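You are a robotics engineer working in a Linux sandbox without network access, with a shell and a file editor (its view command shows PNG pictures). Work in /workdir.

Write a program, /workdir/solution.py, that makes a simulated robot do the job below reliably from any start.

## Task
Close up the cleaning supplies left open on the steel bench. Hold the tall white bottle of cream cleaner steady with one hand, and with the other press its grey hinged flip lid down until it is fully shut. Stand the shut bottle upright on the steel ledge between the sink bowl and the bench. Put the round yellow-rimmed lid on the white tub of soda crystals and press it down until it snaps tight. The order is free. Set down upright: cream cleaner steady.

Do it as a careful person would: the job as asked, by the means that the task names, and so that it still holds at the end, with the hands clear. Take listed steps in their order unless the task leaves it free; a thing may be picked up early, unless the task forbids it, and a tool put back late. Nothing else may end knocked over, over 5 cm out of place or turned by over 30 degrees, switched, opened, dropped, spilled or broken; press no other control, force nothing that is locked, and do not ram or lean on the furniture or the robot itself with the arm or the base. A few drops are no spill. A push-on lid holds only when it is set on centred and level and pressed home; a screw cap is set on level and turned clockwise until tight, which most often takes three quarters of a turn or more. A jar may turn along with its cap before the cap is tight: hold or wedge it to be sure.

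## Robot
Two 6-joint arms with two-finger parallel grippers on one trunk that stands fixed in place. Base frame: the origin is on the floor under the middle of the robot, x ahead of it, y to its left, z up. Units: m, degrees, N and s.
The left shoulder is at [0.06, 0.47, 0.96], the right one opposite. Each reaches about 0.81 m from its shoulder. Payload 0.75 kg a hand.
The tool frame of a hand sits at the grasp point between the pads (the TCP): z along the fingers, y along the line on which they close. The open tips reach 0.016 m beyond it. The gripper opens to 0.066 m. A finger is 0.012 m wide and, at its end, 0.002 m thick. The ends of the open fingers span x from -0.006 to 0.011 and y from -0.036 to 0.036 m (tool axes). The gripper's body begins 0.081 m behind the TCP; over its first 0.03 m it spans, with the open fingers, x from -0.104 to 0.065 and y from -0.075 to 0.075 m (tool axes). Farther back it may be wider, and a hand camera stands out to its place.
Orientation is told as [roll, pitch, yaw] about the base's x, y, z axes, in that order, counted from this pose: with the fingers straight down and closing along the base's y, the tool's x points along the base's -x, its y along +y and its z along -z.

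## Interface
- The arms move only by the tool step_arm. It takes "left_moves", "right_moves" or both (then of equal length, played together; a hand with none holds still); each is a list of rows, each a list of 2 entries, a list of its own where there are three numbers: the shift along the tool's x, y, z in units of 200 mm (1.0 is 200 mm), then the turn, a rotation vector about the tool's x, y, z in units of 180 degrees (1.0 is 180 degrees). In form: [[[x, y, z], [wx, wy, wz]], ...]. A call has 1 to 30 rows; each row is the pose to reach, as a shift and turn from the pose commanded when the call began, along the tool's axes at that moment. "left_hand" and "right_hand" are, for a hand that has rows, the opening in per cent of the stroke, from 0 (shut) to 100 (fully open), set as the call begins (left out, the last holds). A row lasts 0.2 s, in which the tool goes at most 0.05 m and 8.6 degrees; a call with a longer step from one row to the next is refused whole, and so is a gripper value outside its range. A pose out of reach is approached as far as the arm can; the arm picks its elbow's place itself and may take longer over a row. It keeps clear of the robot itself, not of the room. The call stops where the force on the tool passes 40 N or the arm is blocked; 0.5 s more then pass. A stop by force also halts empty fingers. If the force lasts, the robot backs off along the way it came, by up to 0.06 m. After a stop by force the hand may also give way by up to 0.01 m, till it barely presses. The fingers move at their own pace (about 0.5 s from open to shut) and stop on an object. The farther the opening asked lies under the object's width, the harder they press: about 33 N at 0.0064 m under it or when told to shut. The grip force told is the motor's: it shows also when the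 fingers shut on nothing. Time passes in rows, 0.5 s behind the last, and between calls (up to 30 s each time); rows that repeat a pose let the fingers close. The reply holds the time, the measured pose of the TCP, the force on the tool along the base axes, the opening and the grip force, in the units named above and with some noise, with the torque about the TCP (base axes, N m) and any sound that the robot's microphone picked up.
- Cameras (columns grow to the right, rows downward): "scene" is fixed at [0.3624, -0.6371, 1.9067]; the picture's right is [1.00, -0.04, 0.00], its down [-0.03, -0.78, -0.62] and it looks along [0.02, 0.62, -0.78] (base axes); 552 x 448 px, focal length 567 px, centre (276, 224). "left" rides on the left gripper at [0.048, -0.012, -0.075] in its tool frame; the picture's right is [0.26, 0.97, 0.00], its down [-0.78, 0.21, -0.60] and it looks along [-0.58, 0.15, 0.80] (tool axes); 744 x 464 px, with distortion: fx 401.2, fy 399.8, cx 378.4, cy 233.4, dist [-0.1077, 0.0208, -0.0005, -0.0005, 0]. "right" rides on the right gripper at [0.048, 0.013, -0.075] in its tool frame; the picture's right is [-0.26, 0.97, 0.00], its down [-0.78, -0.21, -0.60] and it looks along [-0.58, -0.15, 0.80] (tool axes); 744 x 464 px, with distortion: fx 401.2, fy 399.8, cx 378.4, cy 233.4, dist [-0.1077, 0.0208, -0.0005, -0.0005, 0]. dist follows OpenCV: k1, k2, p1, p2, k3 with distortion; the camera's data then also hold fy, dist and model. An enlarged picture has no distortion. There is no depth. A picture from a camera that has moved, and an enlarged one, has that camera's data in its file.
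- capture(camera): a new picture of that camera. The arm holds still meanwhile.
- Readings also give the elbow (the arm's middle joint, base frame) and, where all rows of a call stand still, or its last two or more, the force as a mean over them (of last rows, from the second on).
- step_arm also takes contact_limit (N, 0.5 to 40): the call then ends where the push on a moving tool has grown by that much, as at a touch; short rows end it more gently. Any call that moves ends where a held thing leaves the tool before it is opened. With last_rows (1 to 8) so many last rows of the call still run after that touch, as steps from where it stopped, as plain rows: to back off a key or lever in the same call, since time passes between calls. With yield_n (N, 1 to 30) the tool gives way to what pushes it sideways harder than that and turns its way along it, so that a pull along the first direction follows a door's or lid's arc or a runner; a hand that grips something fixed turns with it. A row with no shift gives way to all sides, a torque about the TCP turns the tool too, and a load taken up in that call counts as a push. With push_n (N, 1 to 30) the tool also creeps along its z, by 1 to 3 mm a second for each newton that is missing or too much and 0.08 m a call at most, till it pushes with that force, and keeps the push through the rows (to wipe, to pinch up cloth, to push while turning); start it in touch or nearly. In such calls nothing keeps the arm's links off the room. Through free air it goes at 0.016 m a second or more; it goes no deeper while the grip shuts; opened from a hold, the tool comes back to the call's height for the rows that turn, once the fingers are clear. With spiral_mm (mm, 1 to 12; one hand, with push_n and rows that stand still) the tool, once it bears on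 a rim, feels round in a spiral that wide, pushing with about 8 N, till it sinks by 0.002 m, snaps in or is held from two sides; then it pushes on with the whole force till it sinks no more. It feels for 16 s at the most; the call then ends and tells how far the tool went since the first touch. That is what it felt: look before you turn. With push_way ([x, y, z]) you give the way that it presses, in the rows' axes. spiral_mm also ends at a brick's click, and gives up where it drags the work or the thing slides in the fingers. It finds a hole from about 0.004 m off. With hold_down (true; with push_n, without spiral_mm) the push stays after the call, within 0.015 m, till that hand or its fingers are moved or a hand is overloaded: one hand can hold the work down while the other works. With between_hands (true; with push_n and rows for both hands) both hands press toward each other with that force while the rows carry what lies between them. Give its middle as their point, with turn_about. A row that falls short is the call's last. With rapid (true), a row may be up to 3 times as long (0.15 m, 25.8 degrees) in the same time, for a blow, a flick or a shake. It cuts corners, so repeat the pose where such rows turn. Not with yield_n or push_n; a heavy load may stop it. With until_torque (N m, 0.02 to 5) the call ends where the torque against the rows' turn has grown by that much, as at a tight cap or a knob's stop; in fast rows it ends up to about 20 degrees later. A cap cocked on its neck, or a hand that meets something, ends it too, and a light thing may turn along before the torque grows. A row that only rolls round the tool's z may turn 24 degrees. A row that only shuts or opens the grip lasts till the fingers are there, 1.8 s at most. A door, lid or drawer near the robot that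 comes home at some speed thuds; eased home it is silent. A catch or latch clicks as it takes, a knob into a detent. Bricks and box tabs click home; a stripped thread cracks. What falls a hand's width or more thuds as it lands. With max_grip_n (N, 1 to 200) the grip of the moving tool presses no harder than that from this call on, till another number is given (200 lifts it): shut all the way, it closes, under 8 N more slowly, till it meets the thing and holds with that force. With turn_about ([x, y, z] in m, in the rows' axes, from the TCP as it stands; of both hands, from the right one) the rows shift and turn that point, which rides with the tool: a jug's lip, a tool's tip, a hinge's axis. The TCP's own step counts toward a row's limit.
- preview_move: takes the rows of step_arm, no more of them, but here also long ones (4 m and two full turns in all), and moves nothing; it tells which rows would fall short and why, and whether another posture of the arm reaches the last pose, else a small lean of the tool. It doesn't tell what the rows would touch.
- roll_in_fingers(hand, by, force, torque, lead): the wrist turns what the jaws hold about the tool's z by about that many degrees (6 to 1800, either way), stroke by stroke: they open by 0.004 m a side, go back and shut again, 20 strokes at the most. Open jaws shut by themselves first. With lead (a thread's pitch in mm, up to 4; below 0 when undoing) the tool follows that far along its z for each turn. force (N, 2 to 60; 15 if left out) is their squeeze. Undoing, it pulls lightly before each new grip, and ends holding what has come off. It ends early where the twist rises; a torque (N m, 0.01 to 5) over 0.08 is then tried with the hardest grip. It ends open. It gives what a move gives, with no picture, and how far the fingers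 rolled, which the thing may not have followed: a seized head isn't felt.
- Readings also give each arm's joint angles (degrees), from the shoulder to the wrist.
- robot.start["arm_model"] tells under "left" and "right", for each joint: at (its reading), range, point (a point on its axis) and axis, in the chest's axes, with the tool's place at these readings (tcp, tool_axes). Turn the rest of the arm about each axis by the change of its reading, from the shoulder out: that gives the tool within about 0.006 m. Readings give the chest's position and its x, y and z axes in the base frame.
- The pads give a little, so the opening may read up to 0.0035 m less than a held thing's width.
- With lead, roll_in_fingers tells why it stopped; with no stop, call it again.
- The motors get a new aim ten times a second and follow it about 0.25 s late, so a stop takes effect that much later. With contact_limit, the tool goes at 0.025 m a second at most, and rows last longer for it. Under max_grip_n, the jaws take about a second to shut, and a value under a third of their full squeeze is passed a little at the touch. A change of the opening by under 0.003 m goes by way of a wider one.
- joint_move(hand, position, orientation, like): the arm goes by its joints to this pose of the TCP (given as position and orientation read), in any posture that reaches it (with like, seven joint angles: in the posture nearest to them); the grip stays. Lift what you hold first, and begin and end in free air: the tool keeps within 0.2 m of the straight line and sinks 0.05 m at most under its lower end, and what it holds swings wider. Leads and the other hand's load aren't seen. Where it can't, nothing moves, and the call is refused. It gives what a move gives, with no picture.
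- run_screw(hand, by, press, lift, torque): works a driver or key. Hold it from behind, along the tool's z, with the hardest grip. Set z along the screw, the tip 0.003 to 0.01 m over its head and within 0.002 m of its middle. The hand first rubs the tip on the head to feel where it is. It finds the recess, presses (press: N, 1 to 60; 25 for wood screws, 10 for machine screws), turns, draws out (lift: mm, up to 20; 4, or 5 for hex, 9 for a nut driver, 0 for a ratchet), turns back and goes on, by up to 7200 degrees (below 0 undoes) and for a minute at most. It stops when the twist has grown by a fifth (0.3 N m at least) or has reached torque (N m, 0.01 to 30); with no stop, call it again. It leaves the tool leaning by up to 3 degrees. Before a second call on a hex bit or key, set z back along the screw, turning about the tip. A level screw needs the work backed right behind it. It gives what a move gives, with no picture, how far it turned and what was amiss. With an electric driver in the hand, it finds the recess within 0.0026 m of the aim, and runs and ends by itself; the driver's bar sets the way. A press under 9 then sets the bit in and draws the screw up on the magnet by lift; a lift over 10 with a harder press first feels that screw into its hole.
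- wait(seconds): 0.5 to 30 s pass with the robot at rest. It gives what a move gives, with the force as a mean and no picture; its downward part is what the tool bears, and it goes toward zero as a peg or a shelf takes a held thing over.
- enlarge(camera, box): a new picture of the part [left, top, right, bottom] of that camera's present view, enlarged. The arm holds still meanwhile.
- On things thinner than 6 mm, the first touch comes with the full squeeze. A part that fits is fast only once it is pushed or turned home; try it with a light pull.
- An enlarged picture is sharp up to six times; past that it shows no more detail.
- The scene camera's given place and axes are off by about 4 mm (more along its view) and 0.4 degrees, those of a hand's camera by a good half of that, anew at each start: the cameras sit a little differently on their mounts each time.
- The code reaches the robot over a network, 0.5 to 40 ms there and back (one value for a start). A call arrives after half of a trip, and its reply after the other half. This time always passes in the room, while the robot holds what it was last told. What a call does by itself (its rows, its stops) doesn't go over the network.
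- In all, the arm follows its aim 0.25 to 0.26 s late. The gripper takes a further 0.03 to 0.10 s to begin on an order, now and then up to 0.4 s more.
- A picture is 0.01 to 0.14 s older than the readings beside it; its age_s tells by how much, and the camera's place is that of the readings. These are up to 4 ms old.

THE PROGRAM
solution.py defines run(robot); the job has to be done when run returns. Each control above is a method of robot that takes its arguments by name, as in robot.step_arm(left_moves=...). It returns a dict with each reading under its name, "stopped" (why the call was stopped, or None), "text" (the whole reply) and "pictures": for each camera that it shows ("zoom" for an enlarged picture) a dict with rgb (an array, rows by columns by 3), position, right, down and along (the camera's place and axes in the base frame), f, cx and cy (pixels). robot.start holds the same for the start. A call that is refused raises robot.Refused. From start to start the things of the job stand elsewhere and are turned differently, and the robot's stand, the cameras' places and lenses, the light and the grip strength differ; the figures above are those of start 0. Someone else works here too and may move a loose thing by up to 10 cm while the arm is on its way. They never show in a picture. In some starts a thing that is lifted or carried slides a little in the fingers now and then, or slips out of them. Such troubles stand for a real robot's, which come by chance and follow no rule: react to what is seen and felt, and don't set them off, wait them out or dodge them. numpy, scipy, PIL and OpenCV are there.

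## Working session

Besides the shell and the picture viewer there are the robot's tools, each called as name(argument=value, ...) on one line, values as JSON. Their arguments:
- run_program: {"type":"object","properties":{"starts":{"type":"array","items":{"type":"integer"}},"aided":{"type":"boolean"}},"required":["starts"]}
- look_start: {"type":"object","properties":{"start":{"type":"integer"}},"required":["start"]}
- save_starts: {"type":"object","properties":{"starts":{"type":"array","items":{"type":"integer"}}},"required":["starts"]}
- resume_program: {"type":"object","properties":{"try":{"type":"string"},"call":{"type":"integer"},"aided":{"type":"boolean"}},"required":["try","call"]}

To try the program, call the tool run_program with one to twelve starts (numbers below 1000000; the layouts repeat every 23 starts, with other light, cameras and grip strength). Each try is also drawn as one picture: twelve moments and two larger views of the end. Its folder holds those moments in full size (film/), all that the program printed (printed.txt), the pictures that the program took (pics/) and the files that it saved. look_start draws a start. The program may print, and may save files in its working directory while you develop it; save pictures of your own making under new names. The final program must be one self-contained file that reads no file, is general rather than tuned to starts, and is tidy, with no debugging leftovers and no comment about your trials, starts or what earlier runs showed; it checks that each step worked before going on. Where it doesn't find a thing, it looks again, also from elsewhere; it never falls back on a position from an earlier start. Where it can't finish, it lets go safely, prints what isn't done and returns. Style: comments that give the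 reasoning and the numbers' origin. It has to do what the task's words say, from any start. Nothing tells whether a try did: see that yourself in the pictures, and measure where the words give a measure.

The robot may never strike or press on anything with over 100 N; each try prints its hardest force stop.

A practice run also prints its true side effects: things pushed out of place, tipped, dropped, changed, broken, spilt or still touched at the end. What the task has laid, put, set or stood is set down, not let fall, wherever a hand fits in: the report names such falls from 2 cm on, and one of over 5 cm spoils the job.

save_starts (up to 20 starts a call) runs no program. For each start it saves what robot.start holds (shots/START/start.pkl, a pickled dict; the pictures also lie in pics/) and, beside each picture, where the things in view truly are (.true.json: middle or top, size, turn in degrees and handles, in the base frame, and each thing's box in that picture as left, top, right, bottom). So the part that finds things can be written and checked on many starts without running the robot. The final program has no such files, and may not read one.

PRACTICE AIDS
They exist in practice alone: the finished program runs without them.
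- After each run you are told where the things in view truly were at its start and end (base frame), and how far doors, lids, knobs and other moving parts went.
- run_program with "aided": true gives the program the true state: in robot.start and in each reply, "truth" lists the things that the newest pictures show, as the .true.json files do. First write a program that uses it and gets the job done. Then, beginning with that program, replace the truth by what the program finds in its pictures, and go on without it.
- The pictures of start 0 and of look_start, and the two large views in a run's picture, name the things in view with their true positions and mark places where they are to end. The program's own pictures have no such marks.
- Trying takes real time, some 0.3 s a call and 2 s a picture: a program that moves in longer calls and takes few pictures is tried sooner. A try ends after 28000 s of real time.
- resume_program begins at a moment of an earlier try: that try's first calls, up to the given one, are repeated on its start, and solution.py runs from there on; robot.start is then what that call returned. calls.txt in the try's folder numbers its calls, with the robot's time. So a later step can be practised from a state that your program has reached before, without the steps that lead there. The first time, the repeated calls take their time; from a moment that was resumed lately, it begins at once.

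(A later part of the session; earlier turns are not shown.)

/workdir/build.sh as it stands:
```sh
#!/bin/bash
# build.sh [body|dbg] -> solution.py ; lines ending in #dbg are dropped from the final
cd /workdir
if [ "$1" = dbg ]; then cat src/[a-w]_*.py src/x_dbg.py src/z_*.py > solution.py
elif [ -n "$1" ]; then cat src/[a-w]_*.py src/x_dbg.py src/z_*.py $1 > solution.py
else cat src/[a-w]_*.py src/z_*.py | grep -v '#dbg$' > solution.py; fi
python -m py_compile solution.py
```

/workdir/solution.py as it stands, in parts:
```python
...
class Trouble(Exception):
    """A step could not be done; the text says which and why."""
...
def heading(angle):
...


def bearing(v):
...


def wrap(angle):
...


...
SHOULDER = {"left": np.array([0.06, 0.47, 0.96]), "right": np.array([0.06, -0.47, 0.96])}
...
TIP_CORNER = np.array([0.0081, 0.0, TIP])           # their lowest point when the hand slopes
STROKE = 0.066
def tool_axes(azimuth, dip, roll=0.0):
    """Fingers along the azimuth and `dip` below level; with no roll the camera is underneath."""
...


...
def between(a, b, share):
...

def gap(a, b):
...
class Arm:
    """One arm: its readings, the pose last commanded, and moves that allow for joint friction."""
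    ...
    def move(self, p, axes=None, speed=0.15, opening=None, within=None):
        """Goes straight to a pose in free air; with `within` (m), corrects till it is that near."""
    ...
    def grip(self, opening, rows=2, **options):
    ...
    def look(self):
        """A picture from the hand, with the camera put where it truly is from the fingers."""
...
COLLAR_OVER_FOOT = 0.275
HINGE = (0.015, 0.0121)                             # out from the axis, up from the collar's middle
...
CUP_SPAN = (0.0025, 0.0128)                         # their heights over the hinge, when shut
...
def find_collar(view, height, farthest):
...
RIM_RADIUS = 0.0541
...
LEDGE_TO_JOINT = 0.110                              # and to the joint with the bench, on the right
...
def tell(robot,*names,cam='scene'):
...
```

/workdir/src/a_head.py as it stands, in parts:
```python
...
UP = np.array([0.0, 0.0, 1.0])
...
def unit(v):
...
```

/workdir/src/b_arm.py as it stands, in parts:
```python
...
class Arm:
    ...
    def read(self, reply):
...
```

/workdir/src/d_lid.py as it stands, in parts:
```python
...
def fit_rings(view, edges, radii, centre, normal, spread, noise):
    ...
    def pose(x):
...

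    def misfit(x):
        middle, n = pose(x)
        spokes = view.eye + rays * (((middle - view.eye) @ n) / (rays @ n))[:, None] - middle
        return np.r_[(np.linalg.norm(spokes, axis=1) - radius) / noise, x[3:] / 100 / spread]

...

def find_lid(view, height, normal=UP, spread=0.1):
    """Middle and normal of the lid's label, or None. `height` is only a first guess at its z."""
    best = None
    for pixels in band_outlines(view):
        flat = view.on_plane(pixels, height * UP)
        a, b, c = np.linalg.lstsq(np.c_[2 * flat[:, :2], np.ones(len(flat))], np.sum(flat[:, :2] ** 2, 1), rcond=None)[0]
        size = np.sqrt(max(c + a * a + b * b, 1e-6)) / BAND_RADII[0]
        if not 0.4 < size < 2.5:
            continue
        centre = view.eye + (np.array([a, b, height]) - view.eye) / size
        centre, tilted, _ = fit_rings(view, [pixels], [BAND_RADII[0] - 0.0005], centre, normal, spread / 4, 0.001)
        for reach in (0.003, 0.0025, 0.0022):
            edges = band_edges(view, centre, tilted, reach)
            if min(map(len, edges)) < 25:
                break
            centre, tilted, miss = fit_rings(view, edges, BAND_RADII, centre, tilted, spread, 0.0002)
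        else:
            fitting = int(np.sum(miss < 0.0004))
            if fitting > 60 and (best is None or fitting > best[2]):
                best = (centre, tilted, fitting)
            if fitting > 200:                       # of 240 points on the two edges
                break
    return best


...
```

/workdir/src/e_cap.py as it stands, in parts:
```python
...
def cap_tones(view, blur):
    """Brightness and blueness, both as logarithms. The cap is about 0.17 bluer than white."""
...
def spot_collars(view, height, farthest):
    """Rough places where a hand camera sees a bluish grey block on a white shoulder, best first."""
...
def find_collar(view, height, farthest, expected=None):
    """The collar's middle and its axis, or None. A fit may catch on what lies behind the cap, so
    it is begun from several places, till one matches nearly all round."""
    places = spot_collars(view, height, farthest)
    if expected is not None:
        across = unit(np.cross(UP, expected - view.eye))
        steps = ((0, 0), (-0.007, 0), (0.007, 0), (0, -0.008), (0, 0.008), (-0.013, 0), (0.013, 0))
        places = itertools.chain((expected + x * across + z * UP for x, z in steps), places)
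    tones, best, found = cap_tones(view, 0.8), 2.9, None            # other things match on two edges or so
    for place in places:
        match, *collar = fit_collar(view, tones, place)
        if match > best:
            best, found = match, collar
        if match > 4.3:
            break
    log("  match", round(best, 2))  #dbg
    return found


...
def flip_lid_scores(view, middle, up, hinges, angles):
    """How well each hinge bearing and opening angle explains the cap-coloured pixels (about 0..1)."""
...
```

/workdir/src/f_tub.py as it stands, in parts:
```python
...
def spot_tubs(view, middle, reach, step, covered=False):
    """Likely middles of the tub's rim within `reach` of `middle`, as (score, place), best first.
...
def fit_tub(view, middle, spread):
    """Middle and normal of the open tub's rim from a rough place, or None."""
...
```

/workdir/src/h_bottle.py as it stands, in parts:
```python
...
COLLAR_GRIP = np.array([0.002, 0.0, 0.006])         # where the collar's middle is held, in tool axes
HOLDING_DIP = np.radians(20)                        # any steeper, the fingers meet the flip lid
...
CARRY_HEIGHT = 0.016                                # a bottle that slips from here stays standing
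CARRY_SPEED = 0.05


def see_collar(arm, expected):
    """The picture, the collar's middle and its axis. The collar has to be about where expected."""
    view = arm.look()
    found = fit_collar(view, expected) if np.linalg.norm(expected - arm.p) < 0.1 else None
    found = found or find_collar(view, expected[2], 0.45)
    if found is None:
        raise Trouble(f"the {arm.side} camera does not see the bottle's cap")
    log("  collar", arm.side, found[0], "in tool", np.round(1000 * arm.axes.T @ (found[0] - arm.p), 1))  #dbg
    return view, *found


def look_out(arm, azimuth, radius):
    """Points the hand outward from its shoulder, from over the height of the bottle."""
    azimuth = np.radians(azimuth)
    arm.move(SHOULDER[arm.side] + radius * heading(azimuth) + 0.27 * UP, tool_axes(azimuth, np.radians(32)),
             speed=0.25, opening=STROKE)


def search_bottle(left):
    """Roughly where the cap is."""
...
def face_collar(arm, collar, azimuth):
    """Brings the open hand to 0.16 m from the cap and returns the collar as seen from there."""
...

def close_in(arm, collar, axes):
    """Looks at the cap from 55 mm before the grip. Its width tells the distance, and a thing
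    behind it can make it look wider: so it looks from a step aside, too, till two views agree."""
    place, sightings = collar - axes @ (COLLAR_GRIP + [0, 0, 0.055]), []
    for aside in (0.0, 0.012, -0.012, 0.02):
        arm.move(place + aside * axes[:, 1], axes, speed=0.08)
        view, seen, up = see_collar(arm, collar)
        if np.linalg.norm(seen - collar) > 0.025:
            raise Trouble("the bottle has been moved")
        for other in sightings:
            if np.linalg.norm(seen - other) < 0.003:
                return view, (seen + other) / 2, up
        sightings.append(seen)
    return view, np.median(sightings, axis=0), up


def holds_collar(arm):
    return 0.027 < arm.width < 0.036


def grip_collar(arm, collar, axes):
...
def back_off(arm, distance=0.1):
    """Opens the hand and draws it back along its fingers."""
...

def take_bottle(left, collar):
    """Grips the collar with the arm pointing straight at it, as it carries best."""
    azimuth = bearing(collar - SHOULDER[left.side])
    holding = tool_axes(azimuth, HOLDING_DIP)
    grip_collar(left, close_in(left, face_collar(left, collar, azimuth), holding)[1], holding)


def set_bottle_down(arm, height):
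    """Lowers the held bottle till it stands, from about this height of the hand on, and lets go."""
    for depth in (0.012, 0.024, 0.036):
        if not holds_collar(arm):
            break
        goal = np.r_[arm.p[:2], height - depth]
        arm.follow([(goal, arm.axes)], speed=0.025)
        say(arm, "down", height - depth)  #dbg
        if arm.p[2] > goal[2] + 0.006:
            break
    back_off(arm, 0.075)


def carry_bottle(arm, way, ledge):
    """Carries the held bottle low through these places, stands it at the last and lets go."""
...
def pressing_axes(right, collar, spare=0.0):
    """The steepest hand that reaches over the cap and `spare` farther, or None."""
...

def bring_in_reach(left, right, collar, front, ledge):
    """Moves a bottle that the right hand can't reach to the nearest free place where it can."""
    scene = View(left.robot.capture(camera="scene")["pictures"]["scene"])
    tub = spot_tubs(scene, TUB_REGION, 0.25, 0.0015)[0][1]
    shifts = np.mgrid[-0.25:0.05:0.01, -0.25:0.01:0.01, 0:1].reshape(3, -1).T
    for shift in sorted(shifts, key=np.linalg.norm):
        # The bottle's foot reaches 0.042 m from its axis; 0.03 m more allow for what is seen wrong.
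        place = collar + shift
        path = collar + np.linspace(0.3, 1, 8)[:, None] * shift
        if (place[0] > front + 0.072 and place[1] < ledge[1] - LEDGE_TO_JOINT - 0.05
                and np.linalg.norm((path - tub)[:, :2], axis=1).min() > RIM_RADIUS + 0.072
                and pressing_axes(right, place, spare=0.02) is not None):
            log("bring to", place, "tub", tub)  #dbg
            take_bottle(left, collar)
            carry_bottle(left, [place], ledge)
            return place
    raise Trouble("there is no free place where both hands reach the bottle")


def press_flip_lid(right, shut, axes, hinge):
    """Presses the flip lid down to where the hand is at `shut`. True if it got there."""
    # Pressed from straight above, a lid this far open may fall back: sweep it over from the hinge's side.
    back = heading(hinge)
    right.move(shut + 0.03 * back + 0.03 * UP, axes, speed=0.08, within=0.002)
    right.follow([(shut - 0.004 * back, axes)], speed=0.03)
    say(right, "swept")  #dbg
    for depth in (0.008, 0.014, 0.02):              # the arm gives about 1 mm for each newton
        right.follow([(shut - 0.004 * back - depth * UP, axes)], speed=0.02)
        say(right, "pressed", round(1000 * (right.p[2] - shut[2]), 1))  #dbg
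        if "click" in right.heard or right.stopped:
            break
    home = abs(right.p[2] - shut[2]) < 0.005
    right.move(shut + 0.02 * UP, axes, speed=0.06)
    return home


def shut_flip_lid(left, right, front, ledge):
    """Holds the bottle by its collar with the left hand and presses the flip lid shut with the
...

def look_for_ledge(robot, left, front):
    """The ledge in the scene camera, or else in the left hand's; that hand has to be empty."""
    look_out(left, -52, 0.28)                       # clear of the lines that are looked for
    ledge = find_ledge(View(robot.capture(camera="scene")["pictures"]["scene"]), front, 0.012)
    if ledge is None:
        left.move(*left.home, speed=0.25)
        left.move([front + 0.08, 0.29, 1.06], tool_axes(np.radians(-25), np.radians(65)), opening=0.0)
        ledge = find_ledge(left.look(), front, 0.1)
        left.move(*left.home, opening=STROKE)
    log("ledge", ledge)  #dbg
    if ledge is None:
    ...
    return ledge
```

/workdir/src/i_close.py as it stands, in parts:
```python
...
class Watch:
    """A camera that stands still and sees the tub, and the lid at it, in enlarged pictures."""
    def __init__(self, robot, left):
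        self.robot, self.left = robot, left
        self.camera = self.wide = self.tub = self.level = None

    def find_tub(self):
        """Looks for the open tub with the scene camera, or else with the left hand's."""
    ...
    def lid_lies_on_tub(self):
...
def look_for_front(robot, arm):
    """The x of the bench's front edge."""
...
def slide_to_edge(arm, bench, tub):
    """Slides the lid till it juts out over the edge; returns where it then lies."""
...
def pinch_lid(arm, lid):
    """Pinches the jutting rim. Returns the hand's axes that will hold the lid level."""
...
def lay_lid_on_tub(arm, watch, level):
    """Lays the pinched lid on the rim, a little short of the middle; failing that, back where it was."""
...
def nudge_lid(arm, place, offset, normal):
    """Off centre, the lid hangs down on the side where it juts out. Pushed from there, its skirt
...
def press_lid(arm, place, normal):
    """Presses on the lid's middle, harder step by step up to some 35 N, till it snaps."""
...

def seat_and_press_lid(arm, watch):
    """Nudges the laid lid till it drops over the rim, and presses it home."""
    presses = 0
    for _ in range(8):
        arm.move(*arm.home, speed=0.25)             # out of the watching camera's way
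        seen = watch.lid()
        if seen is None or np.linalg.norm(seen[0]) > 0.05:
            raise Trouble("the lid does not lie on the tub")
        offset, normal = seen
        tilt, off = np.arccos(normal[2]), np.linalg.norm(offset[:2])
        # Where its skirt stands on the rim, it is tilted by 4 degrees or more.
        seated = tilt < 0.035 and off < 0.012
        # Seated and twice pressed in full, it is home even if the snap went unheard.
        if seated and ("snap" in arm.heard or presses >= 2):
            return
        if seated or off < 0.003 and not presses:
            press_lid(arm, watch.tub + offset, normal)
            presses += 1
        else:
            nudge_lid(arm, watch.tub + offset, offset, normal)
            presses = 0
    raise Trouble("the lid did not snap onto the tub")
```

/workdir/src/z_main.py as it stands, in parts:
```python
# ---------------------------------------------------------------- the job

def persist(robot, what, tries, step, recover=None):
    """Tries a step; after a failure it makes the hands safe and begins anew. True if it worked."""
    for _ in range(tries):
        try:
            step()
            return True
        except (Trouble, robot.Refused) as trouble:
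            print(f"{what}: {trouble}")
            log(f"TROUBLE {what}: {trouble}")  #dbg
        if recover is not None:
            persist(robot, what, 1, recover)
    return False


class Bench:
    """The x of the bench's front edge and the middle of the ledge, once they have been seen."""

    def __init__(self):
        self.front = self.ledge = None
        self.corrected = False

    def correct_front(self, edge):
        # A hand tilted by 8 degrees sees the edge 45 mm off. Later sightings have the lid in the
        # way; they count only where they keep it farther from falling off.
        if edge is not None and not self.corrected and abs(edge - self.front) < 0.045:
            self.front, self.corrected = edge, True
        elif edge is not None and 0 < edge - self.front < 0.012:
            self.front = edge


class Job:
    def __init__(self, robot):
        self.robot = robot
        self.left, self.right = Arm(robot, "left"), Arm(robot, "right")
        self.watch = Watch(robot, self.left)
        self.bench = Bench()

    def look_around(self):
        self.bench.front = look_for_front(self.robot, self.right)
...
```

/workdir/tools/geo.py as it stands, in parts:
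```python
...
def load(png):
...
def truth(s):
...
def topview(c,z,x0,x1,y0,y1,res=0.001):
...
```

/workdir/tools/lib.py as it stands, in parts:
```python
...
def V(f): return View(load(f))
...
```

```bash
cd /workdir && python - <<'E'
p='src/e_cap.py'; s=open(p).read()
s=s.replace('''    places = spot_collars(view, height, farthest)
    if expected is not None:
''','''    places, best = spot_collars(view, height, farthest), 2.9        # other things match on two edges or so
    if expected is not None:
''').replace('''        places = itertools.chain((expected + x * across + z * UP for x, z in steps), places)
    tones, best, found = cap_tones(view, 0.8), 2.9, None            # other things match on two edges or so
''','''        places, best = itertools.chain((expected + x * across + z * UP for x, z in steps), places), 2.6
    tones, found = cap_tones(view, 0.8), None
''')
open(p,'w').write(s)

p='src/d_lid.py'; s=open(p).read()
old=s[s.index("    def misfit(x):"):s.index("def find_lid")]
new='''    def misses(x):
        middle, n = pose(x)
        spokes = view.eye + rays * (((middle - view.eye) @ n) / (rays @ n))[:, None] - middle
        return np.linalg.norm(spokes, axis=1) - radius

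    def misfit(x):
        # Stray pixels count less and less with their distance; the doubt in the normal does not.
        miss = misses(x) / noise
        return np.r_[miss * np.sqrt(2 / (1 + np.hypot(1, miss))), x[3:] / 100 / spread]

    x = least_squares(misfit, np.zeros(5)).x
    return (*pose(x), np.abs(misses(x)))


'''
s=s.replace(old,new)
open(p,'w').write(s)
E
cat > /tmp/t2.py <<'E'
exec(open('/workdir/tools/lib.py').read())
def log(*a): pass
import os
for d in sorted(glob.glob('/workdir/runs/0[234]*_start*')):
    r=int(d.split('/')[-1][:3]); s=int(d.split('start')[1])
    if r not in (30,38,39,40): continue
    z=sorted(glob.glob(d+'/pics/*_zoom.png'))
    if not z: continue
    T=truth_of(s%23); t=np.array(T['soda crystals tub']['centre']); t[2]=.995
    v=V(z[0]); sc,pl=spot_tubs(v,t,0.02,0.001)[0]
    f=fit_tub(v,pl,0.007)
    print(d[-11:],round(sc,2),f and (np.round(1000*(f[0]-t)),np.degrees(f[1][:2]).round(1)),round(np.degrees(np.arcsin(unit(v.eye-t)[2]))))
E
python /tmp/t2.py
```

```text
030_start12 0.91 (array([  0., -15.,  -0.]), array([0.4, 1.3])) 52
030_start13 0.96 (array([-0., -3., -2.]), array([-0.1,  0.1])) 58
030_start19 0.93 (array([ 4., -5., -5.]), array([-0.6,  0.2])) 52
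030_start22 0.78 (array([-6.,  8., -1.]), array([-0.2, -0.7])) 68
/030_start3 0.86 (array([ 3., -5., -1.]), array([-0.4,  0. ])) 64
/030_start7 0.93 (array([ 4.,  1., -1.]), array([-0.6,  0.2])) 50
/030_start8 0.92 (array([-0.,  6.,  4.]), array([-0.5,  0.1])) 46
/030_start9 0.35 (array([-6., 15., -9.]), array([ 0.3, -0.6])) 46
038_start10 0.91 (array([2., 3., 3.]), array([-0. , -0.2])) 56
038_start22 0.78 (array([-6.,  8., -1.]), array([-0.1, -0.7])) 68
/038_start4 0.91 (array([ -2., -14.,   1.]), array([-0. ,  0.6])) 50
/038_start7 0.93 (array([ 4.,  1., -1.]), array([-0.6,  0.2])) 50
/038_start8 0.92 (array([-0.,  7.,  4.]), array([-0.5,  0.1])) 46
/038_start9 0.34 (array([ -6.,  15., -10.]), array([ 0.2, -0.6])) 46
039_start11 0.95 (array([ 8., 10., -3.]), array([-0.3, -0.3])) 50
039_start14 0.83 (array([-3., 16.,  6.]), array([ 0.2, -0.5])) 57
039_start15 0.92 (array([-6.,  2., -4.]), array([ 0. , -0.2])) 56
039_start16 0.89 (array([-7.,  5., -8.]), array([ 0.2, -0.1])) 53
039_start17 0.88 (array([ 6., -7.,  7.]), array([-0.5,  0.2])) 59
039_start18 0.96 (array([-9., -4.,  2.]), array([0.1, 0.2])) 52
039_start20 0.89 (array([-6., -7.,  6.]), array([-0. ,  0.3])) 48
039_start21 0.93 (array([3., 3., 1.]), array([-0.3, -0. ])) 54
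040_start40 0.87 (array([-1., -8.,  6.]), array([-0.6,  0.1])) 56
040_start41 0.69 (array([-1.,  4., -3.]), array([-0.2, -0.2])) 67
040_start42 0.97 (array([-4., -5., -1.]), array([-0.1,  0. ])) 47
040_start43 0.96 (array([-6.,  7.,  2.]), array([-0.1, -0.1])) 52
040_start44 0.88 (array([-6., -5.,  2.]), array([ 0.1, -0.1])) 65
040_start45 0.85 (array([-8.,  2., -1.]), array([0.3, 0.1])) 60
040_start46 0.89 (array([5., 3., 1.]), array([-0.4, -0.3])) 58
040_start47 0.93 (array([ 8., -3.,  4.]), array([-0.6,  0.2])) 54
040_start48 0.95 (array([-0.,  3., -2.]), array([ 0.2, -0.3])) 54
040_start49 0.93 (array([-0., -2.,  7.]), array([-0.3,  0. ])) 52
040_start50 0.93 (array([-8., 10.,  2.]), array([-0.2, -0.2])) 51
040_start51 0.95 (array([-1.,  1., -2.]), array([-0.3, -0.1])) 53
```

```bash
cd /workdir && cat > /tmp/t3.py <<'E'
exec(open('/workdir/tools/lib.py').read())
def log(*a): pass
import pickle
from multiprocessing import Pool
R=pickle.load(open('/tmp/ev.pkl','rb'))
hinges, angles = np.radians(np.arange(0, 360, 7.5)), np.radians([0, 10, 20, 30, 40, 50, 60, 75, 90])
def work(k):
    f,kind,t,eye,ok,n=R[k]
    if not ok or 'left' not in f: return
    ref=max(ok,key=lambda o:o[3].sum()); d=np.linalg.norm(ref[2][0]-eye)
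    if not 0.125<d<0.19 or ref[3].sum()<3: return
    s=flip_lid_scores(V(f),*ref[2],hinges,angles).max(0)
    return f.split('runs/')[1].replace('/pics/',' ')[:-4],kind,round(d*1000),s
with Pool(2) as p: O=[o for o in p.map(work,range(len(R))) if o]
np.set_printoptions(precision=2)
for o in O:
    if o[1]=='ledge' or o[3].argmax()<4 or o[3].argmax()>6: print(*o, round(np.degrees(angles[o[3].argmax()])))
print(len(O))
E
OMP_NUM_THREADS=1 python /tmp/t3.py; python - <<'E'
import sys;sys.path.insert(0,'/workdir/tools')
from geo import truth
import numpy as np
a=[]
for s in range(23):
    T=truth(s); f=T['lid']['centre'][0]-.135; a.append(T['cream cleaner bottle']['centre'][0]-f)
print(np.round(sorted(a),3)); print({k:(v.get('centre'),v.get('size')) for k,v in T.items()},f)
E
```

```text
038_start10 071_left ledge 175 [ 0.44  0.36  0.14 -0.08 -0.28 -0.39 -0.4  -0.37 -0.25] 0
038_start10 072_left ledge 174 [ 0.45  0.36  0.13 -0.08 -0.28 -0.39 -0.4  -0.37 -0.25] 0
038_start22 019_left bench 146 [0.29 0.54 0.78 0.94 1.01 1.02 1.02 1.03 0.97] 75
038_start22 068_left ledge 165 [ 0.41  0.25  0.01 -0.21 -0.41 -0.51 -0.52 -0.48 -0.36] 0
038_start22 069_left ledge 165 [ 0.42  0.26  0.02 -0.2  -0.4  -0.5  -0.51 -0.47 -0.35] 0
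038_start4 046_left ledge 163 [ 0.39  0.24  0.   -0.21 -0.34 -0.39 -0.4  -0.35 -0.25] 0
038_start4 047_left ledge 163 [ 0.4   0.25  0.01 -0.2  -0.33 -0.39 -0.4  -0.35 -0.25] 0
038_start7 068_left ledge 165 [ 0.4   0.34  0.11 -0.11 -0.31 -0.46 -0.48 -0.44 -0.33] 0
038_start7 069_left ledge 164 [ 0.41  0.34  0.11 -0.09 -0.29 -0.45 -0.47 -0.44 -0.32] 0
038_start8 075_left ledge 172 [ 0.39  0.37  0.16 -0.05 -0.24 -0.34 -0.36 -0.32 -0.21] 0
038_start8 076_left ledge 171 [ 0.39  0.36  0.14 -0.07 -0.27 -0.36 -0.38 -0.34 -0.23] 0
038_start9 070_left ledge 172 [ 0.42  0.28  0.06 -0.15 -0.34 -0.5  -0.6  -0.58 -0.49] 0
038_start9 071_left ledge 171 [ 0.42  0.27  0.06 -0.15 -0.33 -0.48 -0.56 -0.56 -0.47] 0
039_start11 050_left ledge 170 [ 0.41  0.25  0.02 -0.2  -0.4  -0.57 -0.56 -0.56 -0.45] 0
039_start11 051_left ledge 171 [ 0.39  0.22 -0.01 -0.22 -0.43 -0.58 -0.56 -0.57 -0.47] 0
039_start14 047_left ledge 167 [ 0.44  0.41  0.25  0.1  -0.03 -0.08 -0.07 -0.01  0.  ] 0
039_start14 048_left ledge 168 [ 0.43  0.42  0.27  0.12 -0.01 -0.06 -0.05  0.01  0.03] 0
039_start15 070_left ledge 166 [ 0.45  0.35  0.16 -0.03 -0.2  -0.29 -0.31 -0.27 -0.17] 0
039_start15 071_left ledge 167 [ 0.45  0.32  0.12 -0.08 -0.26 -0.34 -0.36 -0.32 -0.21] 0
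039_start16 048_left ledge 166 [ 0.41  0.38  0.17 -0.04 -0.23 -0.34 -0.36 -0.31 -0.19] 0
039_start16 049_left ledge 167 [ 0.41  0.38  0.17 -0.03 -0.22 -0.33 -0.35 -0.3  -0.18] 0
039_start17 047_left ledge 166 [ 0.41  0.24  0.02 -0.19 -0.39 -0.5  -0.54 -0.5  -0.4 ] 0
039_start17 048_left ledge 168 [ 0.41  0.25  0.03 -0.18 -0.37 -0.49 -0.52 -0.48 -0.38] 0
039_start18 068_left ledge 163 [ 0.4   0.36  0.13 -0.09 -0.27 -0.34 -0.36 -0.31 -0.19] 0
039_start18 069_left ledge 163 [ 0.4   0.36  0.13 -0.09 -0.27 -0.34 -0.35 -0.31 -0.18] 0
039_start20 050_left ledge 166 [ 0.45  0.34  0.1  -0.12 -0.33 -0.45 -0.47 -0.42 -0.29] 0
039_start20 051_left ledge 166 [ 0.45  0.35  0.11 -0.11 -0.32 -0.44 -0.46 -0.4  -0.28] 0
039_start21 052_left ledge 167 [ 0.42  0.31  0.08 -0.14 -0.34 -0.48 -0.51 -0.46 -0.35] 0
039_start21 053_left ledge 167 [ 0.43  0.3   0.07 -0.15 -0.35 -0.48 -0.51 -0.47 -0.35] 0
040_start40 067_left ledge 169 [ 0.42  0.25  0.02 -0.19 -0.39 -0.52 -0.58 -0.55 -0.44] 0
040_start41 070_left ledge 166 [ 0.4   0.33  0.1  -0.13 -0.34 -0.43 -0.45 -0.4  -0.29] 0
040_start42 068_left ledge 165 [ 0.42  0.28  0.04 -0.18 -0.4  -0.48 -0.49 -0.43 -0.31] 0
040_start43 052_left ledge 169 [ 0.45  0.32  0.09 -0.13 -0.33 -0.39 -0.4  -0.39 -0.32] 0
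040_start44 072_left ledge 171 [ 0.43  0.28  0.04 -0.17 -0.38 -0.51 -0.53 -0.48 -0.36] 0
040_start45 018_left bench 142 [0.23 0.5  0.74 0.93 0.99 1.01 1.02 1.03 0.95] 75
040_start45 069_left ledge 161 [ 0.42  0.27  0.03 -0.19 -0.39 -0.47 -0.48 -0.43 -0.32] 0
040_start46 051_left ledge 164 [ 0.43  0.32  0.11 -0.09 -0.27 -0.38 -0.4  -0.37 -0.26] 0
040_start47 064_left ledge 167 [ 0.42  0.3   0.07 -0.15 -0.31 -0.39 -0.4  -0.36 -0.25] 0
040_start48 052_left ledge 168 [ 0.43  0.33  0.09 -0.13 -0.33 -0.41 -0.43 -0.38 -0.26] 0
040_start49 045_left bench 153 [0.02 0.21 0.54 0.82 0.98 1.   0.99 1.   0.94] 75
040_start49 071_left ledge 171 [ 0.43  0.3   0.1  -0.09 -0.27 -0.37 -0.4  -0.34 -0.27] 0
040_start50 048_left ledge 165 [ 0.44  0.33  0.11 -0.1  -0.3  -0.44 -0.46 -0.42 -0.3 ] 0
040_start51 050_left ledge 171 [ 0.41  0.26  0.04 -0.18 -0.37 -0.49 -0.52 -0.48 -0.38] 0
040_start51 061_left ledge 152 [ 0.47  0.35  0.13 -0.09 -0.26 -0.36 -0.34 -0.33 -0.2 ] 0
040_start51 063_left ledge 151 [ 0.45  0.32  0.08 -0.15 -0.37 -0.46 -0.47 -0.36 -0.28] 0
040_start51 088_left ledge 153 [ 0.45  0.36  0.13 -0.07 -0.21 -0.3  -0.26 -0.29 -0.2 ] 0
040_start51 099_left ledge 153 [ 0.46  0.35  0.11 -0.1  -0.27 -0.37 -0.32 -0.36 -0.23] 0
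118
[0.04  0.061 0.063 0.065 0.066 0.09  0.097 0.104 0.116 0.125 0.132 0.137
 0.15  0.156 0.165 0.169 0.181 0.184 0.191 0.203 0.228 0.248 0.255]
{'cream cleaner bottle': ([0.533, 0.014, 1.036], [0.083, 0.057, 0.296]), 'cream cleaner flip lid': ([0.542, 0.006, 1.193], None), 'soda crystals tub': ([0.393, -0.126, 0.942], [0.11, 0.11, 0.107]), 'lid': ([0.42, -0.33, 0.893], [0.118, 0.118, 0.01]), 'dish brush': ([0.628, -0.53, 0.908], [0.25, 0.05, 0.039]), 'teaspoon': ([0.58, -0.635, 0.895], [0.14, 0.029, 0.014])} 0.285
```

```bash
cd /workdir && python - <<'E'
p='src/h_bottle.py'; s=open(p).read()
def rep(a,b,new):
    global s
    i=s.index(a); j=s.index(b,i) if b else len(s)
    s=s[:i]+new+s[j:]
s=s.replace('''CARRY_SPEED = 0.05
''','''CARRY_SPEED = 0.05
HINGES = np.radians(np.arange(0, 360, 7.5))         # the bearings and openings of the flip lid that are tried
OPENINGS = np.radians([0, 10, 20, 30, 40, 50, 60, 75, 90])
''')
rep("def see_collar","def look_out",'''def see_collar(arm, expected):
    """The picture, the collar's middle and its axis."""
    view = arm.look()
    found = find_collar(view, expected[2], 0.45, expected)
    if found is None:
        raise Trouble(f"the {arm.side} camera does not see the bottle's cap")
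    log("  collar", arm.side, found[0], "in tool", np.round(1000 * arm.axes.T @ (found[0] - arm.p), 1))  #dbg
    return view, *found


''')
rep("def close_in","def holds_collar",'''def close_in(arm, collar, axes):
    """Looks at the cap from 55 mm before the grip. Its width tells the distance, and a thing
    behind it can make it look wider: so it looks from a step aside, too, till two views agree."""
    sightings = []
    for aside in (0.0, 0.012, -0.012, 0.02, -0.02):
        arm.move(collar - axes @ (COLLAR_GRIP + [0, -aside, 0.055]), axes, speed=0.08)
        with contextlib.suppress(Trouble):
            view, seen, up = see_collar(arm, collar)
            for other in sightings:
                if np.linalg.norm(seen - other) < 0.003:
                    return view, (seen + other) / 2, up
            sightings.append(seen)
            if np.linalg.norm(seen - collar) > 0.02:        # moved, or seen wrong from afar
                collar = seen
    if len(sightings) < 3:
        raise Trouble(f"the {arm.side} camera does not see the bottle's cap from near by")
    return view, np.median(sightings, axis=0), up


''')
rep("def take_bottle","def set_bottle_down",'''def reach_for_bottle(left, collar):
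    """Closes in on the collar with the arm pointing straight at it, as it carries best."""
    azimuth = bearing(collar - SHOULDER[left.side])
    return close_in(left, face_collar(left, collar, azimuth), tool_axes(azimuth, HOLDING_DIP))


''')
rep("def bring_in_reach","def press_flip_lid",'''def bring_in_reach(left, right, collar, front, ledge):
    """Moves a bottle that the right hand can't reach to the nearest free place where it can."""
    right.move(*right.home, speed=0.25)
    watch = Watch(left.robot, left)
    watch.find_tub()
    joint = ledge[1] - LEDGE_TO_JOINT
    shifts = np.mgrid[-0.35:0.05:0.01, -0.35:0.01:0.01, 0:1].reshape(3, -1).T
    for shift in sorted(shifts, key=np.linalg.norm):
        # The bottle's foot reaches 0.042 m from its axis; 0.03 m more allow for what is seen wrong.
        # The dish rack takes up the bench from 0.33 m behind its edge.
        place = collar + shift
        path = collar + np.linspace(0.3, 1, 8)[:, None] * shift
        if (0.072 < place[0] - front < 0.258 and place[1] < joint - 0.05
                and np.linalg.norm((path - watch.tub)[:, :2], axis=1).min() > RIM_RADIUS + 0.072
                and pressing_axes(right, place, spare=0.02) is not None):
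            log("bring to", place, "tub", watch.tub)  #dbg
            off_ledge = [np.r_[place[0], collar[1:]]] if collar[1] > joint else []
            grip_collar(left, reach_for_bottle(left, collar)[1], left.axes)
            carry_bottle(left, off_ledge + [place], ledge)
            return place
    raise Trouble("there is no free place where both hands reach the bottle")


''')
rep("    hinges, angles = np.radians(np.arange(0, 360","def look_for_ledge",'''    scores = flip_lid_scores(view, cap, up, HINGES, OPENINGS)
    shut = cap + (HINGE[1] + CUP_SPAN[1]) * UP - pressing @ TIP_CORNER
    waiting = shut - 0.07 * heading(azimuth) + 0.035 * UP
    right.move(waiting, pressing, opening=0.0)

    before, (view, collar, up) = collar, close_in(left, collar, holding)
    if np.linalg.norm(collar - before) > 0.03:
        raise Trouble("the bottle has been moved")
    scores += flip_lid_scores(view, collar, up, HINGES, OPENINGS)
    hinge, opening = np.unravel_index(scores.argmax(), scores.shape)
    log("hinge", np.degrees(wrap(HINGES[hinge])).round(), "open", np.degrees(OPENINGS[opening]).round(), scores.max().round(2), "dip", np.degrees(np.arcsin(-pressing[2, 2])).round())  #dbg
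    grip_collar(left, collar, holding)
    right.heard = ""
    home = press_flip_lid(right, shut, pressing, HINGES[hinge])
    right.move(waiting - 0.06 * heading(azimuth), pressing)
    # A catch that had taken before gives no click.
    if "click" not in right.heard and not (OPENINGS[opening] == 0 and home):
        raise Trouble("the flip lid did not click shut")


def stand_on_ledge(left, ledge):
    """Takes the bottle, held or not, to the ledge and checks that it stands there. Returns whether
    it is still shut: fingers that slide up the collar could catch the flip lid."""
    # The side toward the bench has the more room; 0.68 m is as far as the arm carries well.
    goal = ledge + [0, -0.005, COLLAR_OVER_FOOT]
    goal[0] = min(goal[0], SHOULDER["left"][0] + np.sqrt(0.68 ** 2 - (goal - SHOULDER["left"])[1] ** 2))

    def in_place(collar):
        return abs(collar[1] - goal[1]) < 0.025 and abs(collar[0] - goal[0]) < 0.05

    if not holds_collar(left):
        view, collar, up = reach_for_bottle(left, search_bottle(left))
        if not in_place(collar):
            grip_collar(left, collar, left.axes)
    if holds_collar(left):
        # First across to the ledge, then along it: the dish rack stands in the corner between.
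        carry_bottle(left, [np.r_[min(left.p[0], goal[0]), goal[1:]], goal], ledge)
        view, collar, up = close_in(left, goal, left.axes)
    opening = OPENINGS[flip_lid_scores(view, collar, up, HINGES, OPENINGS).max(0).argmax()]
    log("stands", np.round(1000 * (collar - goal)), up, np.degrees(opening)); tell(left.robot, "bottle", "flip lid", cam="left")  #dbg
    left.move(left.p - 0.03 * left.axes[:, 2], speed=0.1)
    if not in_place(collar) or up[2] < np.cos(0.2):                 # the hand's own tilt is in doubt by 0.1
        raise Trouble("the bottle does not stand upright on the ledge")
    return opening < np.radians(15)


''')
open(p,'w').write(s)

p='src/i_close.py'; s=open(p).read()
s=s.replace('''        self.camera = self.wide = self.tub = self.level = None
''','''        self.camera = self.wide = self.tub = self.level = None
        self.pushed = np.zeros(3)                   # how far nudges at the lid have slid the tub
''')
rep("def seat_and_press_lid",None,'''def seat_and_press_lid(arm, watch):
    """Nudges the laid lid till it drops over the rim, and presses it home."""
    presses, nudged_from = 0, None
    for _ in range(8):
        arm.move(*arm.home, speed=0.25)             # out of the watching camera's way
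        seen = watch.lid()
        if nudged_from is not None:
            watch.pushed += watch.tub - nudged_from
        if seen is None or np.linalg.norm(seen[0]) > 0.05:
            raise Trouble("the lid does not lie on the tub")
        offset, normal = seen
        tilt, off = np.arccos(normal[2]), np.linalg.norm(offset[:2])
        # Where its skirt stands on the rim, it is tilted by 4 degrees or more.
        seated = tilt < 0.035 and off < 0.012
        # Seated and twice pressed in full, it is home even if the snap went unheard.
        if "snap" in arm.heard and off < 0.015 or seated and presses >= 2:
            return
        # Only a skirt that hangs over the rim takes the tub along.
        slid = nudged_from is not None and np.linalg.norm(watch.tub - nudged_from) > 0.006
        if seated or not presses and (off < 0.003 or slid and off < 0.012):
            presses, nudged_from = presses + 1, None
            press_lid(arm, watch.tub + offset, normal)
        elif np.linalg.norm(watch.pushed) < 0.03:
            presses, nudged_from = 0, watch.tub
            nudge_lid(arm, watch.tub + offset, offset, normal)
        else:
            raise Trouble("more nudges at the lid would push the tub out of its place")
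    raise Trouble("the lid did not snap onto the tub")


''')
open(p,'w').write(s)

open('src/z_main.py','w').write('''# ---------------------------------------------------------------- the job

class Bench:
    """The x of the bench's front edge and the middle of the ledge, once they have been seen."""

    def __init__(self):
        self.front = self.ledge = None
        self.corrected = False

    def correct_front(self, edge):
        # A hand tilted by 8 degrees sees the edge 45 mm off. Later sightings have the lid in the
        # way; they count only where they keep it farther from falling off.
        if edge is not None and not self.corrected and abs(edge - self.front) < 0.045:
            self.front, self.corrected = edge, True
        elif edge is not None and 0 < edge - self.front < 0.012:
            self.front = edge


class Job:
    """The steps, each of which begins by looking, so that it can be begun anew after a failure."""

    def __init__(self, robot):
        self.robot = robot
        self.left, self.right = Arm(robot, "left"), Arm(robot, "right")
        self.watch, self.bench = Watch(robot, self.left), Bench()
        self.flip_lid_shut = False

    def persist(self, step, tries, recover=None):
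        """Tries a step, and makes the hands safe after each failure. True if it worked."""
        for _ in range(tries):
            try:
                step()
                return True
            except (Trouble, self.robot.Refused, ValueError) as trouble:    # the last: a fit without data
                print(f"{step.__name__}: {trouble}")
                log(f"TROUBLE {step.__name__}: {trouble!r}")  #dbg
            if recover is not None:
                self.persist(recover, 1)
        return False

    def close_bottle(self):
        left, right, bench = self.left, self.right, self.bench
        if bench.front is None:
            bench.front = look_for_front(self.robot, right)
        if bench.ledge is None:
            bench.ledge = look_for_ledge(self.robot, left, bench.front)
        if not self.flip_lid_shut:
            shut_flip_lid(left, right, bench.front, bench.ledge)
            self.flip_lid_shut = True
        if not stand_on_ledge(left, bench.ledge):
            self.flip_lid_shut = False
            raise Trouble("the flip lid has come open again")

    def close_tub(self):
        right, watch, bench = self.right, self.watch, self.bench
        if bench.front is None:
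            bench.front = look_for_front(self.robot, right)
        right.move(*right.home, speed=0.25)
        if not watch.lid_lies_on_tub():
            watch.find_tub()
            lid = slide_to_edge(right, bench, watch.tub)
            lay_lid_on_tub(right, watch, pinch_lid(right, lid))
        seat_and_press_lid(right, watch)

    def park_right(self):
        """Up and back first, since it may stand among things."""
        right = self.right
        if gap(right.pose, right.home)[0] > 0.02:
            right.move(np.r_[right.p[:2], max(right.p[2] + 0.02, 1.1)])
            right.move(right.p + 0.05 * unit((SHOULDER["right"] - right.p) * [1, 1, 0]))
        right.move(*right.home, speed=0.25, opening=STROKE)

    def park_left(self):
        self.left.move(*self.left.home, speed=0.25, opening=STROKE)

    def leave_bottle(self):
        self.persist(self.park_right, 1)
        back_off(self.left, 0.075)


def run(robot):
    job, missing = Job(robot), []
    if not job.persist(job.close_bottle, 6, job.leave_bottle):
        missing += [] if job.flip_lid_shut else ["the bottle's flip lid is not shut"]
        missing += ["the bottle has not been stood on the ledge"]
    job.persist(job.park_left, 2)
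    if not job.persist(job.close_tub, 5, job.park_right):
        missing += ["the tub is not closed"]
    job.persist(job.park_right, 2)
    job.persist(job.park_left, 2)
    print("Not done: " + "; ".join(missing) if missing else "All done.")
''')
E
./build.sh dbg; grep -n "take_bottle\|fit_collar" solution.py; ls runs/040_start45/film; python - <<'E'
import sys;sys.path.insert(0,'/workdir/tools')
from geo import *
import cv2
ims=[]
for s in (22,5,1):
    T=truth(s); f=T['lid']['centre'][0]-.135; y=T['lid']['centre'][1]+.525
    c=load(f'/workdir/shots/{s}/pics/000_scene.png')
    im=topview(c,0.89,f-.05,f+.65,y-.9,y+.2,0.002).copy()
    for k in (0,.1,.2,.3,.4): cv2.line(im,(0,int((.65-k)/.002)),(30,int((.65-k)/.002)),(255,0,0),1)
    ims.append(im[:350,:550])
cv2.imwrite('/workdir/view/a.png',np.hstack(ims)[...,::-1])
E
```

```text
542:def fit_collar(view, tones, middle):
591:        match, *collar = fit_collar(view, tones, place)
00_0s.png
01_8s.png
02_25s.png
03_38s.png
04_49s.png
05_67s.png
06_82s.png
07_100s.png
08_115s.png
09_130s.png
10_161s.png
11_171s.png
```

View /workdir/view/a.png

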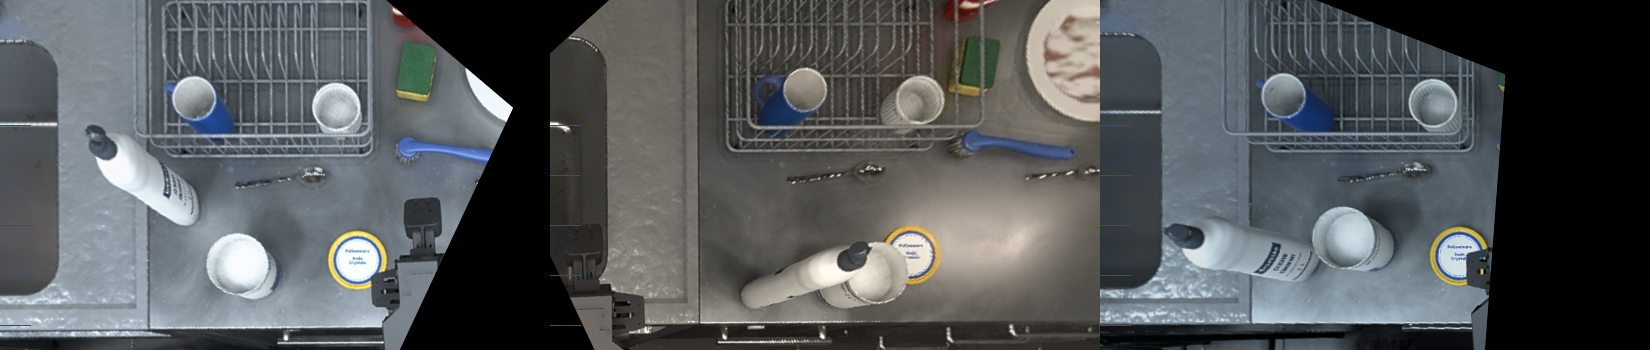

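```bash
cd /workdir && python - <<'E'
p='src/h_bottle.py'; s=open(p).read()
s=s.replace('''            grip_collar(left, reach_for_bottle(left, collar)[1], left.axes)
''','''            _, collar, _ = reach_for_bottle(left, collar)
            grip_collar(left, collar, left.axes)
''')
open(p,'w').write(s)
E
./build.sh dbg
```

```text
(no output)
```

run_program(starts=[40,41,44,47,51])

```text
start 40: the program ran to its end; ended at 189 s after 126 calls; force stops 0; side effects: none; picture: runs/041_start40/film.png
truly, at the start (base frame, m): cream cleaner bottle middle [0.432, -0.069, 1.036], turned 80.0 degrees; cream cleaner flip lid middle [0.421, -0.075, 1.193], turned to 50.0 degrees (shut 0.0, open 165.0); sink ledge top [0.69, 0.195, 0.88], turned -90.0 degrees; soda crystals tub middle [0.471, -0.201, 0.942], turned 88.0 degrees; lid middle [0.47, -0.33, 0.893], turned -90.0 degrees
truly, at the end (base frame, m): cream cleaner bottle middle [0.682, 0.193, 1.028], turned 112.0 degrees; cream cleaner flip lid middle [0.682, 0.193, 1.177], turned to -0.0 degrees (shut 0.0, open 165.0); soda crystals tub middle [0.482, -0.205, 0.942], turned 90.0 degrees; folding stool middle [0.099, 0.612, 0.518], turned -90.0 degrees
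truly, parts that move: cream cleaner flip lid turns from 0 (shut) to 165 (open) degrees: 50 at the start, -0 to 50 on the way, -0 at the end; dish soap dispenser push pad slides from 0 (shut) to 12 (open) mm: -0 at the start, -0 to -0 on the way, -0 at the end; spray trigger turns from 0 (shut) to 20 (open) degrees: -0 at the start, -0 to -0 on the way, -0 at the end; tap lever turns from 0 (shut) to 38 (open) degrees: 0 at the start, 0 to 0 on the way, 0 at the end; tap spout turns from -55 (shut) to 55 (open) degrees: 0 at the start, 0 to 0 on the way, 0 at the end; glasswasher start button slides from 0 (shut) to 2 (open) mm: -0 at the start, -0 to -0 on the way, -0 at the end; glasswasher program dial turns from 0 (shut) to 240 (open) degrees: 0 at the start, 0 to 0 on the way, 0 at the end; glasswasher power button slides from 0 (shut) to 2 (open) mm: -0 at the start, -0 to -0 on the way, -0 at the end
All done.

start 41: the program ran to its end; ended at 215 s after 131 calls; force stops 0; side effects: none; picture: runs/041_start41/film.png
truly, at the start (base frame, m): cream cleaner bottle middle [0.49, 0.076, 1.036], turned -2.0 degrees; cream cleaner flip lid middle [0.483, 0.086, 1.193], turned to 50.0 degrees (shut 0.0, open 165.0); sink ledge top [0.59, 0.245, 0.88], turned -90.0 degrees; soda crystals tub middle [0.362, -0.144, 0.942], turned 5.0 degrees; lid middle [0.37, -0.28, 0.893], turned -90.0 degrees; teaspoon middle [0.53, -0.585, 0.895], turned -88.0 degrees; dish brush middle [0.578, -0.48, 0.908], turned 86.0 degrees
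truly, at the end (base frame, m): cream cleaner bottle middle [0.59, 0.247, 1.028], turned 21.0 degrees; cream cleaner flip lid middle [0.591, 0.247, 1.177], turned to -0.0 degrees (shut 0.0, open 165.0); soda crystals tub middle [0.366, -0.143, 0.942], turned 5.0 degrees; cereal bowl middle [0.585, -0.73, 0.922], turned -90.0 degrees; folding stool middle [-0.001, 0.662, 0.518], turned -90.0 degrees
truly, parts that move: cream cleaner flip lid turns from 0 (shut) to 165 (open) degrees: 50 at the start, -0 to 50 on the way, -0 at the end; dish soap dispenser push pad slides from 0 (shut) to 12 (open) mm: -0 at the start, -0 to -0 on the way, -0 at the end; spray trigger turns from 0 (shut) to 20 (open) degrees: -0 at the start, -0 to -0 on the way, -0 at the end; tap spout turns from -55 (shut) to 55 (open) degrees: 0 at the start, 0 to 0 on the way, 0 at the end
All done.

start 44: the program ran to its end; ended at 172 s after 122 calls; force stops 0; side effects: none; picture: runs/041_start44/film.png
truly, at the start (base frame, m): cream cleaner bottle middle [0.35, -0.001, 1.036], turned -113.0 degrees; cream cleaner flip lid middle [0.362, 0.002, 1.193], turned to 50.0 degrees (shut 0.0, open 165.0); sink ledge top [0.64, 0.195, 0.88], turned -90.0 degrees; soda crystals tub middle [0.422, -0.179, 0.942], turned 169.0 degrees; lid middle [0.42, -0.33, 0.893], turned -90.0 degrees; dish brush middle [0.628, -0.53, 0.908], turned 86.0 degrees; teaspoon middle [0.58, -0.635, 0.895], turned -88.0 degrees
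truly, at the end (base frame, m): cream cleaner bottle middle [0.656, 0.186, 1.028], turned -81.0 degrees; cream cleaner flip lid middle [0.656, 0.186, 1.177], turned to -0.0 degrees (shut 0.0, open 165.0); sink ledge top [0.64, 0.195, 0.88], turned -90.0 degrees; soda crystals tub middle [0.43, -0.18, 0.942], turned 167.0 degrees; folding stool middle [0.049, 0.612, 0.518], turned -90.0 degrees
truly, parts that move: cream cleaner flip lid turns from 0 (shut) to 165 (open) degrees: 50 at the start, -0 to 50 on the way, -0 at the end; spray trigger turns from 0 (shut) to 20 (open) degrees: -0 at the start, -0 to -0 on the way, -0 at the end; tap lever turns from 0 (shut) to 38 (open) degrees: 0 at the start, 0 to 0 on the way, 0 at the end; tap spout turns from -55 (shut) to 55 (open) degrees: 0 at the start, 0 to 0 on the way, 0 at the end; dish soap dispenser push pad slides from 0 (shut) to 12 (open) mm: -0 at the start, -0 to -0 on the way, -0 at the end
All done.

start 47: the program ran to its end; ended at 164 s after 102 calls; force stops 0; side effects: none; picture: runs/041_start47/film.png
truly, at the start (base frame, m): cream cleaner bottle middle [0.36, 0.032, 1.036], turned 147.0 degrees; cream cleaner flip lid middle [0.361, 0.02, 1.193], turned to 50.0 degrees (shut 0.0, open 165.0); sink ledge top [0.59, 0.245, 0.88], turned -90.0 degrees; soda crystals tub middle [0.389, -0.103, 0.942], turned 105.0 degrees; lid middle [0.37, -0.28, 0.893], turned -90.0 degrees; dish brush middle [0.578, -0.48, 0.908], turned 86.0 degrees; teaspoon middle [0.53, -0.585, 0.895], turned -88.0 degrees
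truly, at the end (base frame, m): cream cleaner bottle middle [0.594, 0.226, 1.028], turned 179.0 degrees; cream cleaner flip lid middle [0.594, 0.227, 1.177], turned to -0.0 degrees (shut 0.0, open 165.0); sink ledge top [0.59, 0.245, 0.88], turned -90.0 degrees; soda crystals tub middle [0.392, -0.102, 0.942], turned 105.0 degrees; teaspoon middle [0.53, -0.585, 0.895], turned -88.0 degrees; cereal bowl middle [0.585, -0.73, 0.922], turned -90.0 degrees
truly, parts that move: cream cleaner flip lid turns from 0 (shut) to 165 (open) degrees: 50 at the start, -0 to 50 on the way, -0 at the end; dish soap dispenser push pad slides from 0 (shut) to 12 (open) mm: -0 at the start, -0 to -0 on the way, -0 at the end; spray trigger turns from 0 (shut) to 20 (open) degrees: -0 at the start, -0 to -0 on the way, -0 at the end; tap spout turns from -55 (shut) to 55 (open) degrees: 0 at the start, 0 to 0 on the way, 0 at the end; top drawer slides from 0 (shut) to 420 (open) mm: 0 at the start, 0 to 0 on the way, 0 at the end
All done.

start 51: the program ran to its end; ended at 162 s after 105 calls; force stops 0; side effects: none; picture: runs/041_start51/film.png
truly, at the start (base frame, m): cream cleaner bottle middle [0.396, 0.068, 1.036], turned -71.0 degrees; cream cleaner flip lid middle [0.403, 0.078, 1.193], turned to 50.0 degrees (shut 0.0, open 165.0); sink ledge top [0.69, 0.295, 0.88], turned -90.0 degrees; soda crystals tub middle [0.413, -0.092, 0.942], turned -5.0 degrees; lid middle [0.47, -0.23, 0.893], turned -90.0 degrees; teaspoon middle [0.63, -0.535, 0.895], turned -88.0 degrees
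truly, at the end (base frame, m): cream cleaner bottle middle [0.679, 0.286, 1.028], turned -35.0 degrees; cream cleaner flip lid middle [0.679, 0.286, 1.177], turned to -0.0 degrees (shut 0.0, open 165.0); soda crystals tub middle [0.417, -0.09, 0.942], turned -5.0 degrees
truly, parts that move: cream cleaner flip lid turns from 0 (shut) to 165 (open) degrees: 50 at the start, -0 to 50 on the way, -0 at the end; dish soap dispenser push pad slides from 0 (shut) to 12 (open) mm: -0 at the start, -0 to -0 on the way, -0 at the end; spray trigger turns from 0 (shut) to 20 (open) degrees: -0 at the start, -0 to -0 on the way, -0 at the end; tap spout turns from -55 (shut) to 55 (open) degrees: 0 at the start, 0 to 0 on the way, 0 at the end; glasswasher start button slides from 0 (shut) to 2 (open) mm: -0 at the start, -0 to -0 on the way, -0 at the end; glasswasher program dial turns from 0 (shut) to 240 (open) degrees: 0 at the start, 0 to 0 on the way, 0 at the end; top drawer slides from 0 (shut) to 420 (open) mm: 0 at the start, 0 to 0 on the way, 0 at the end
All done.
```

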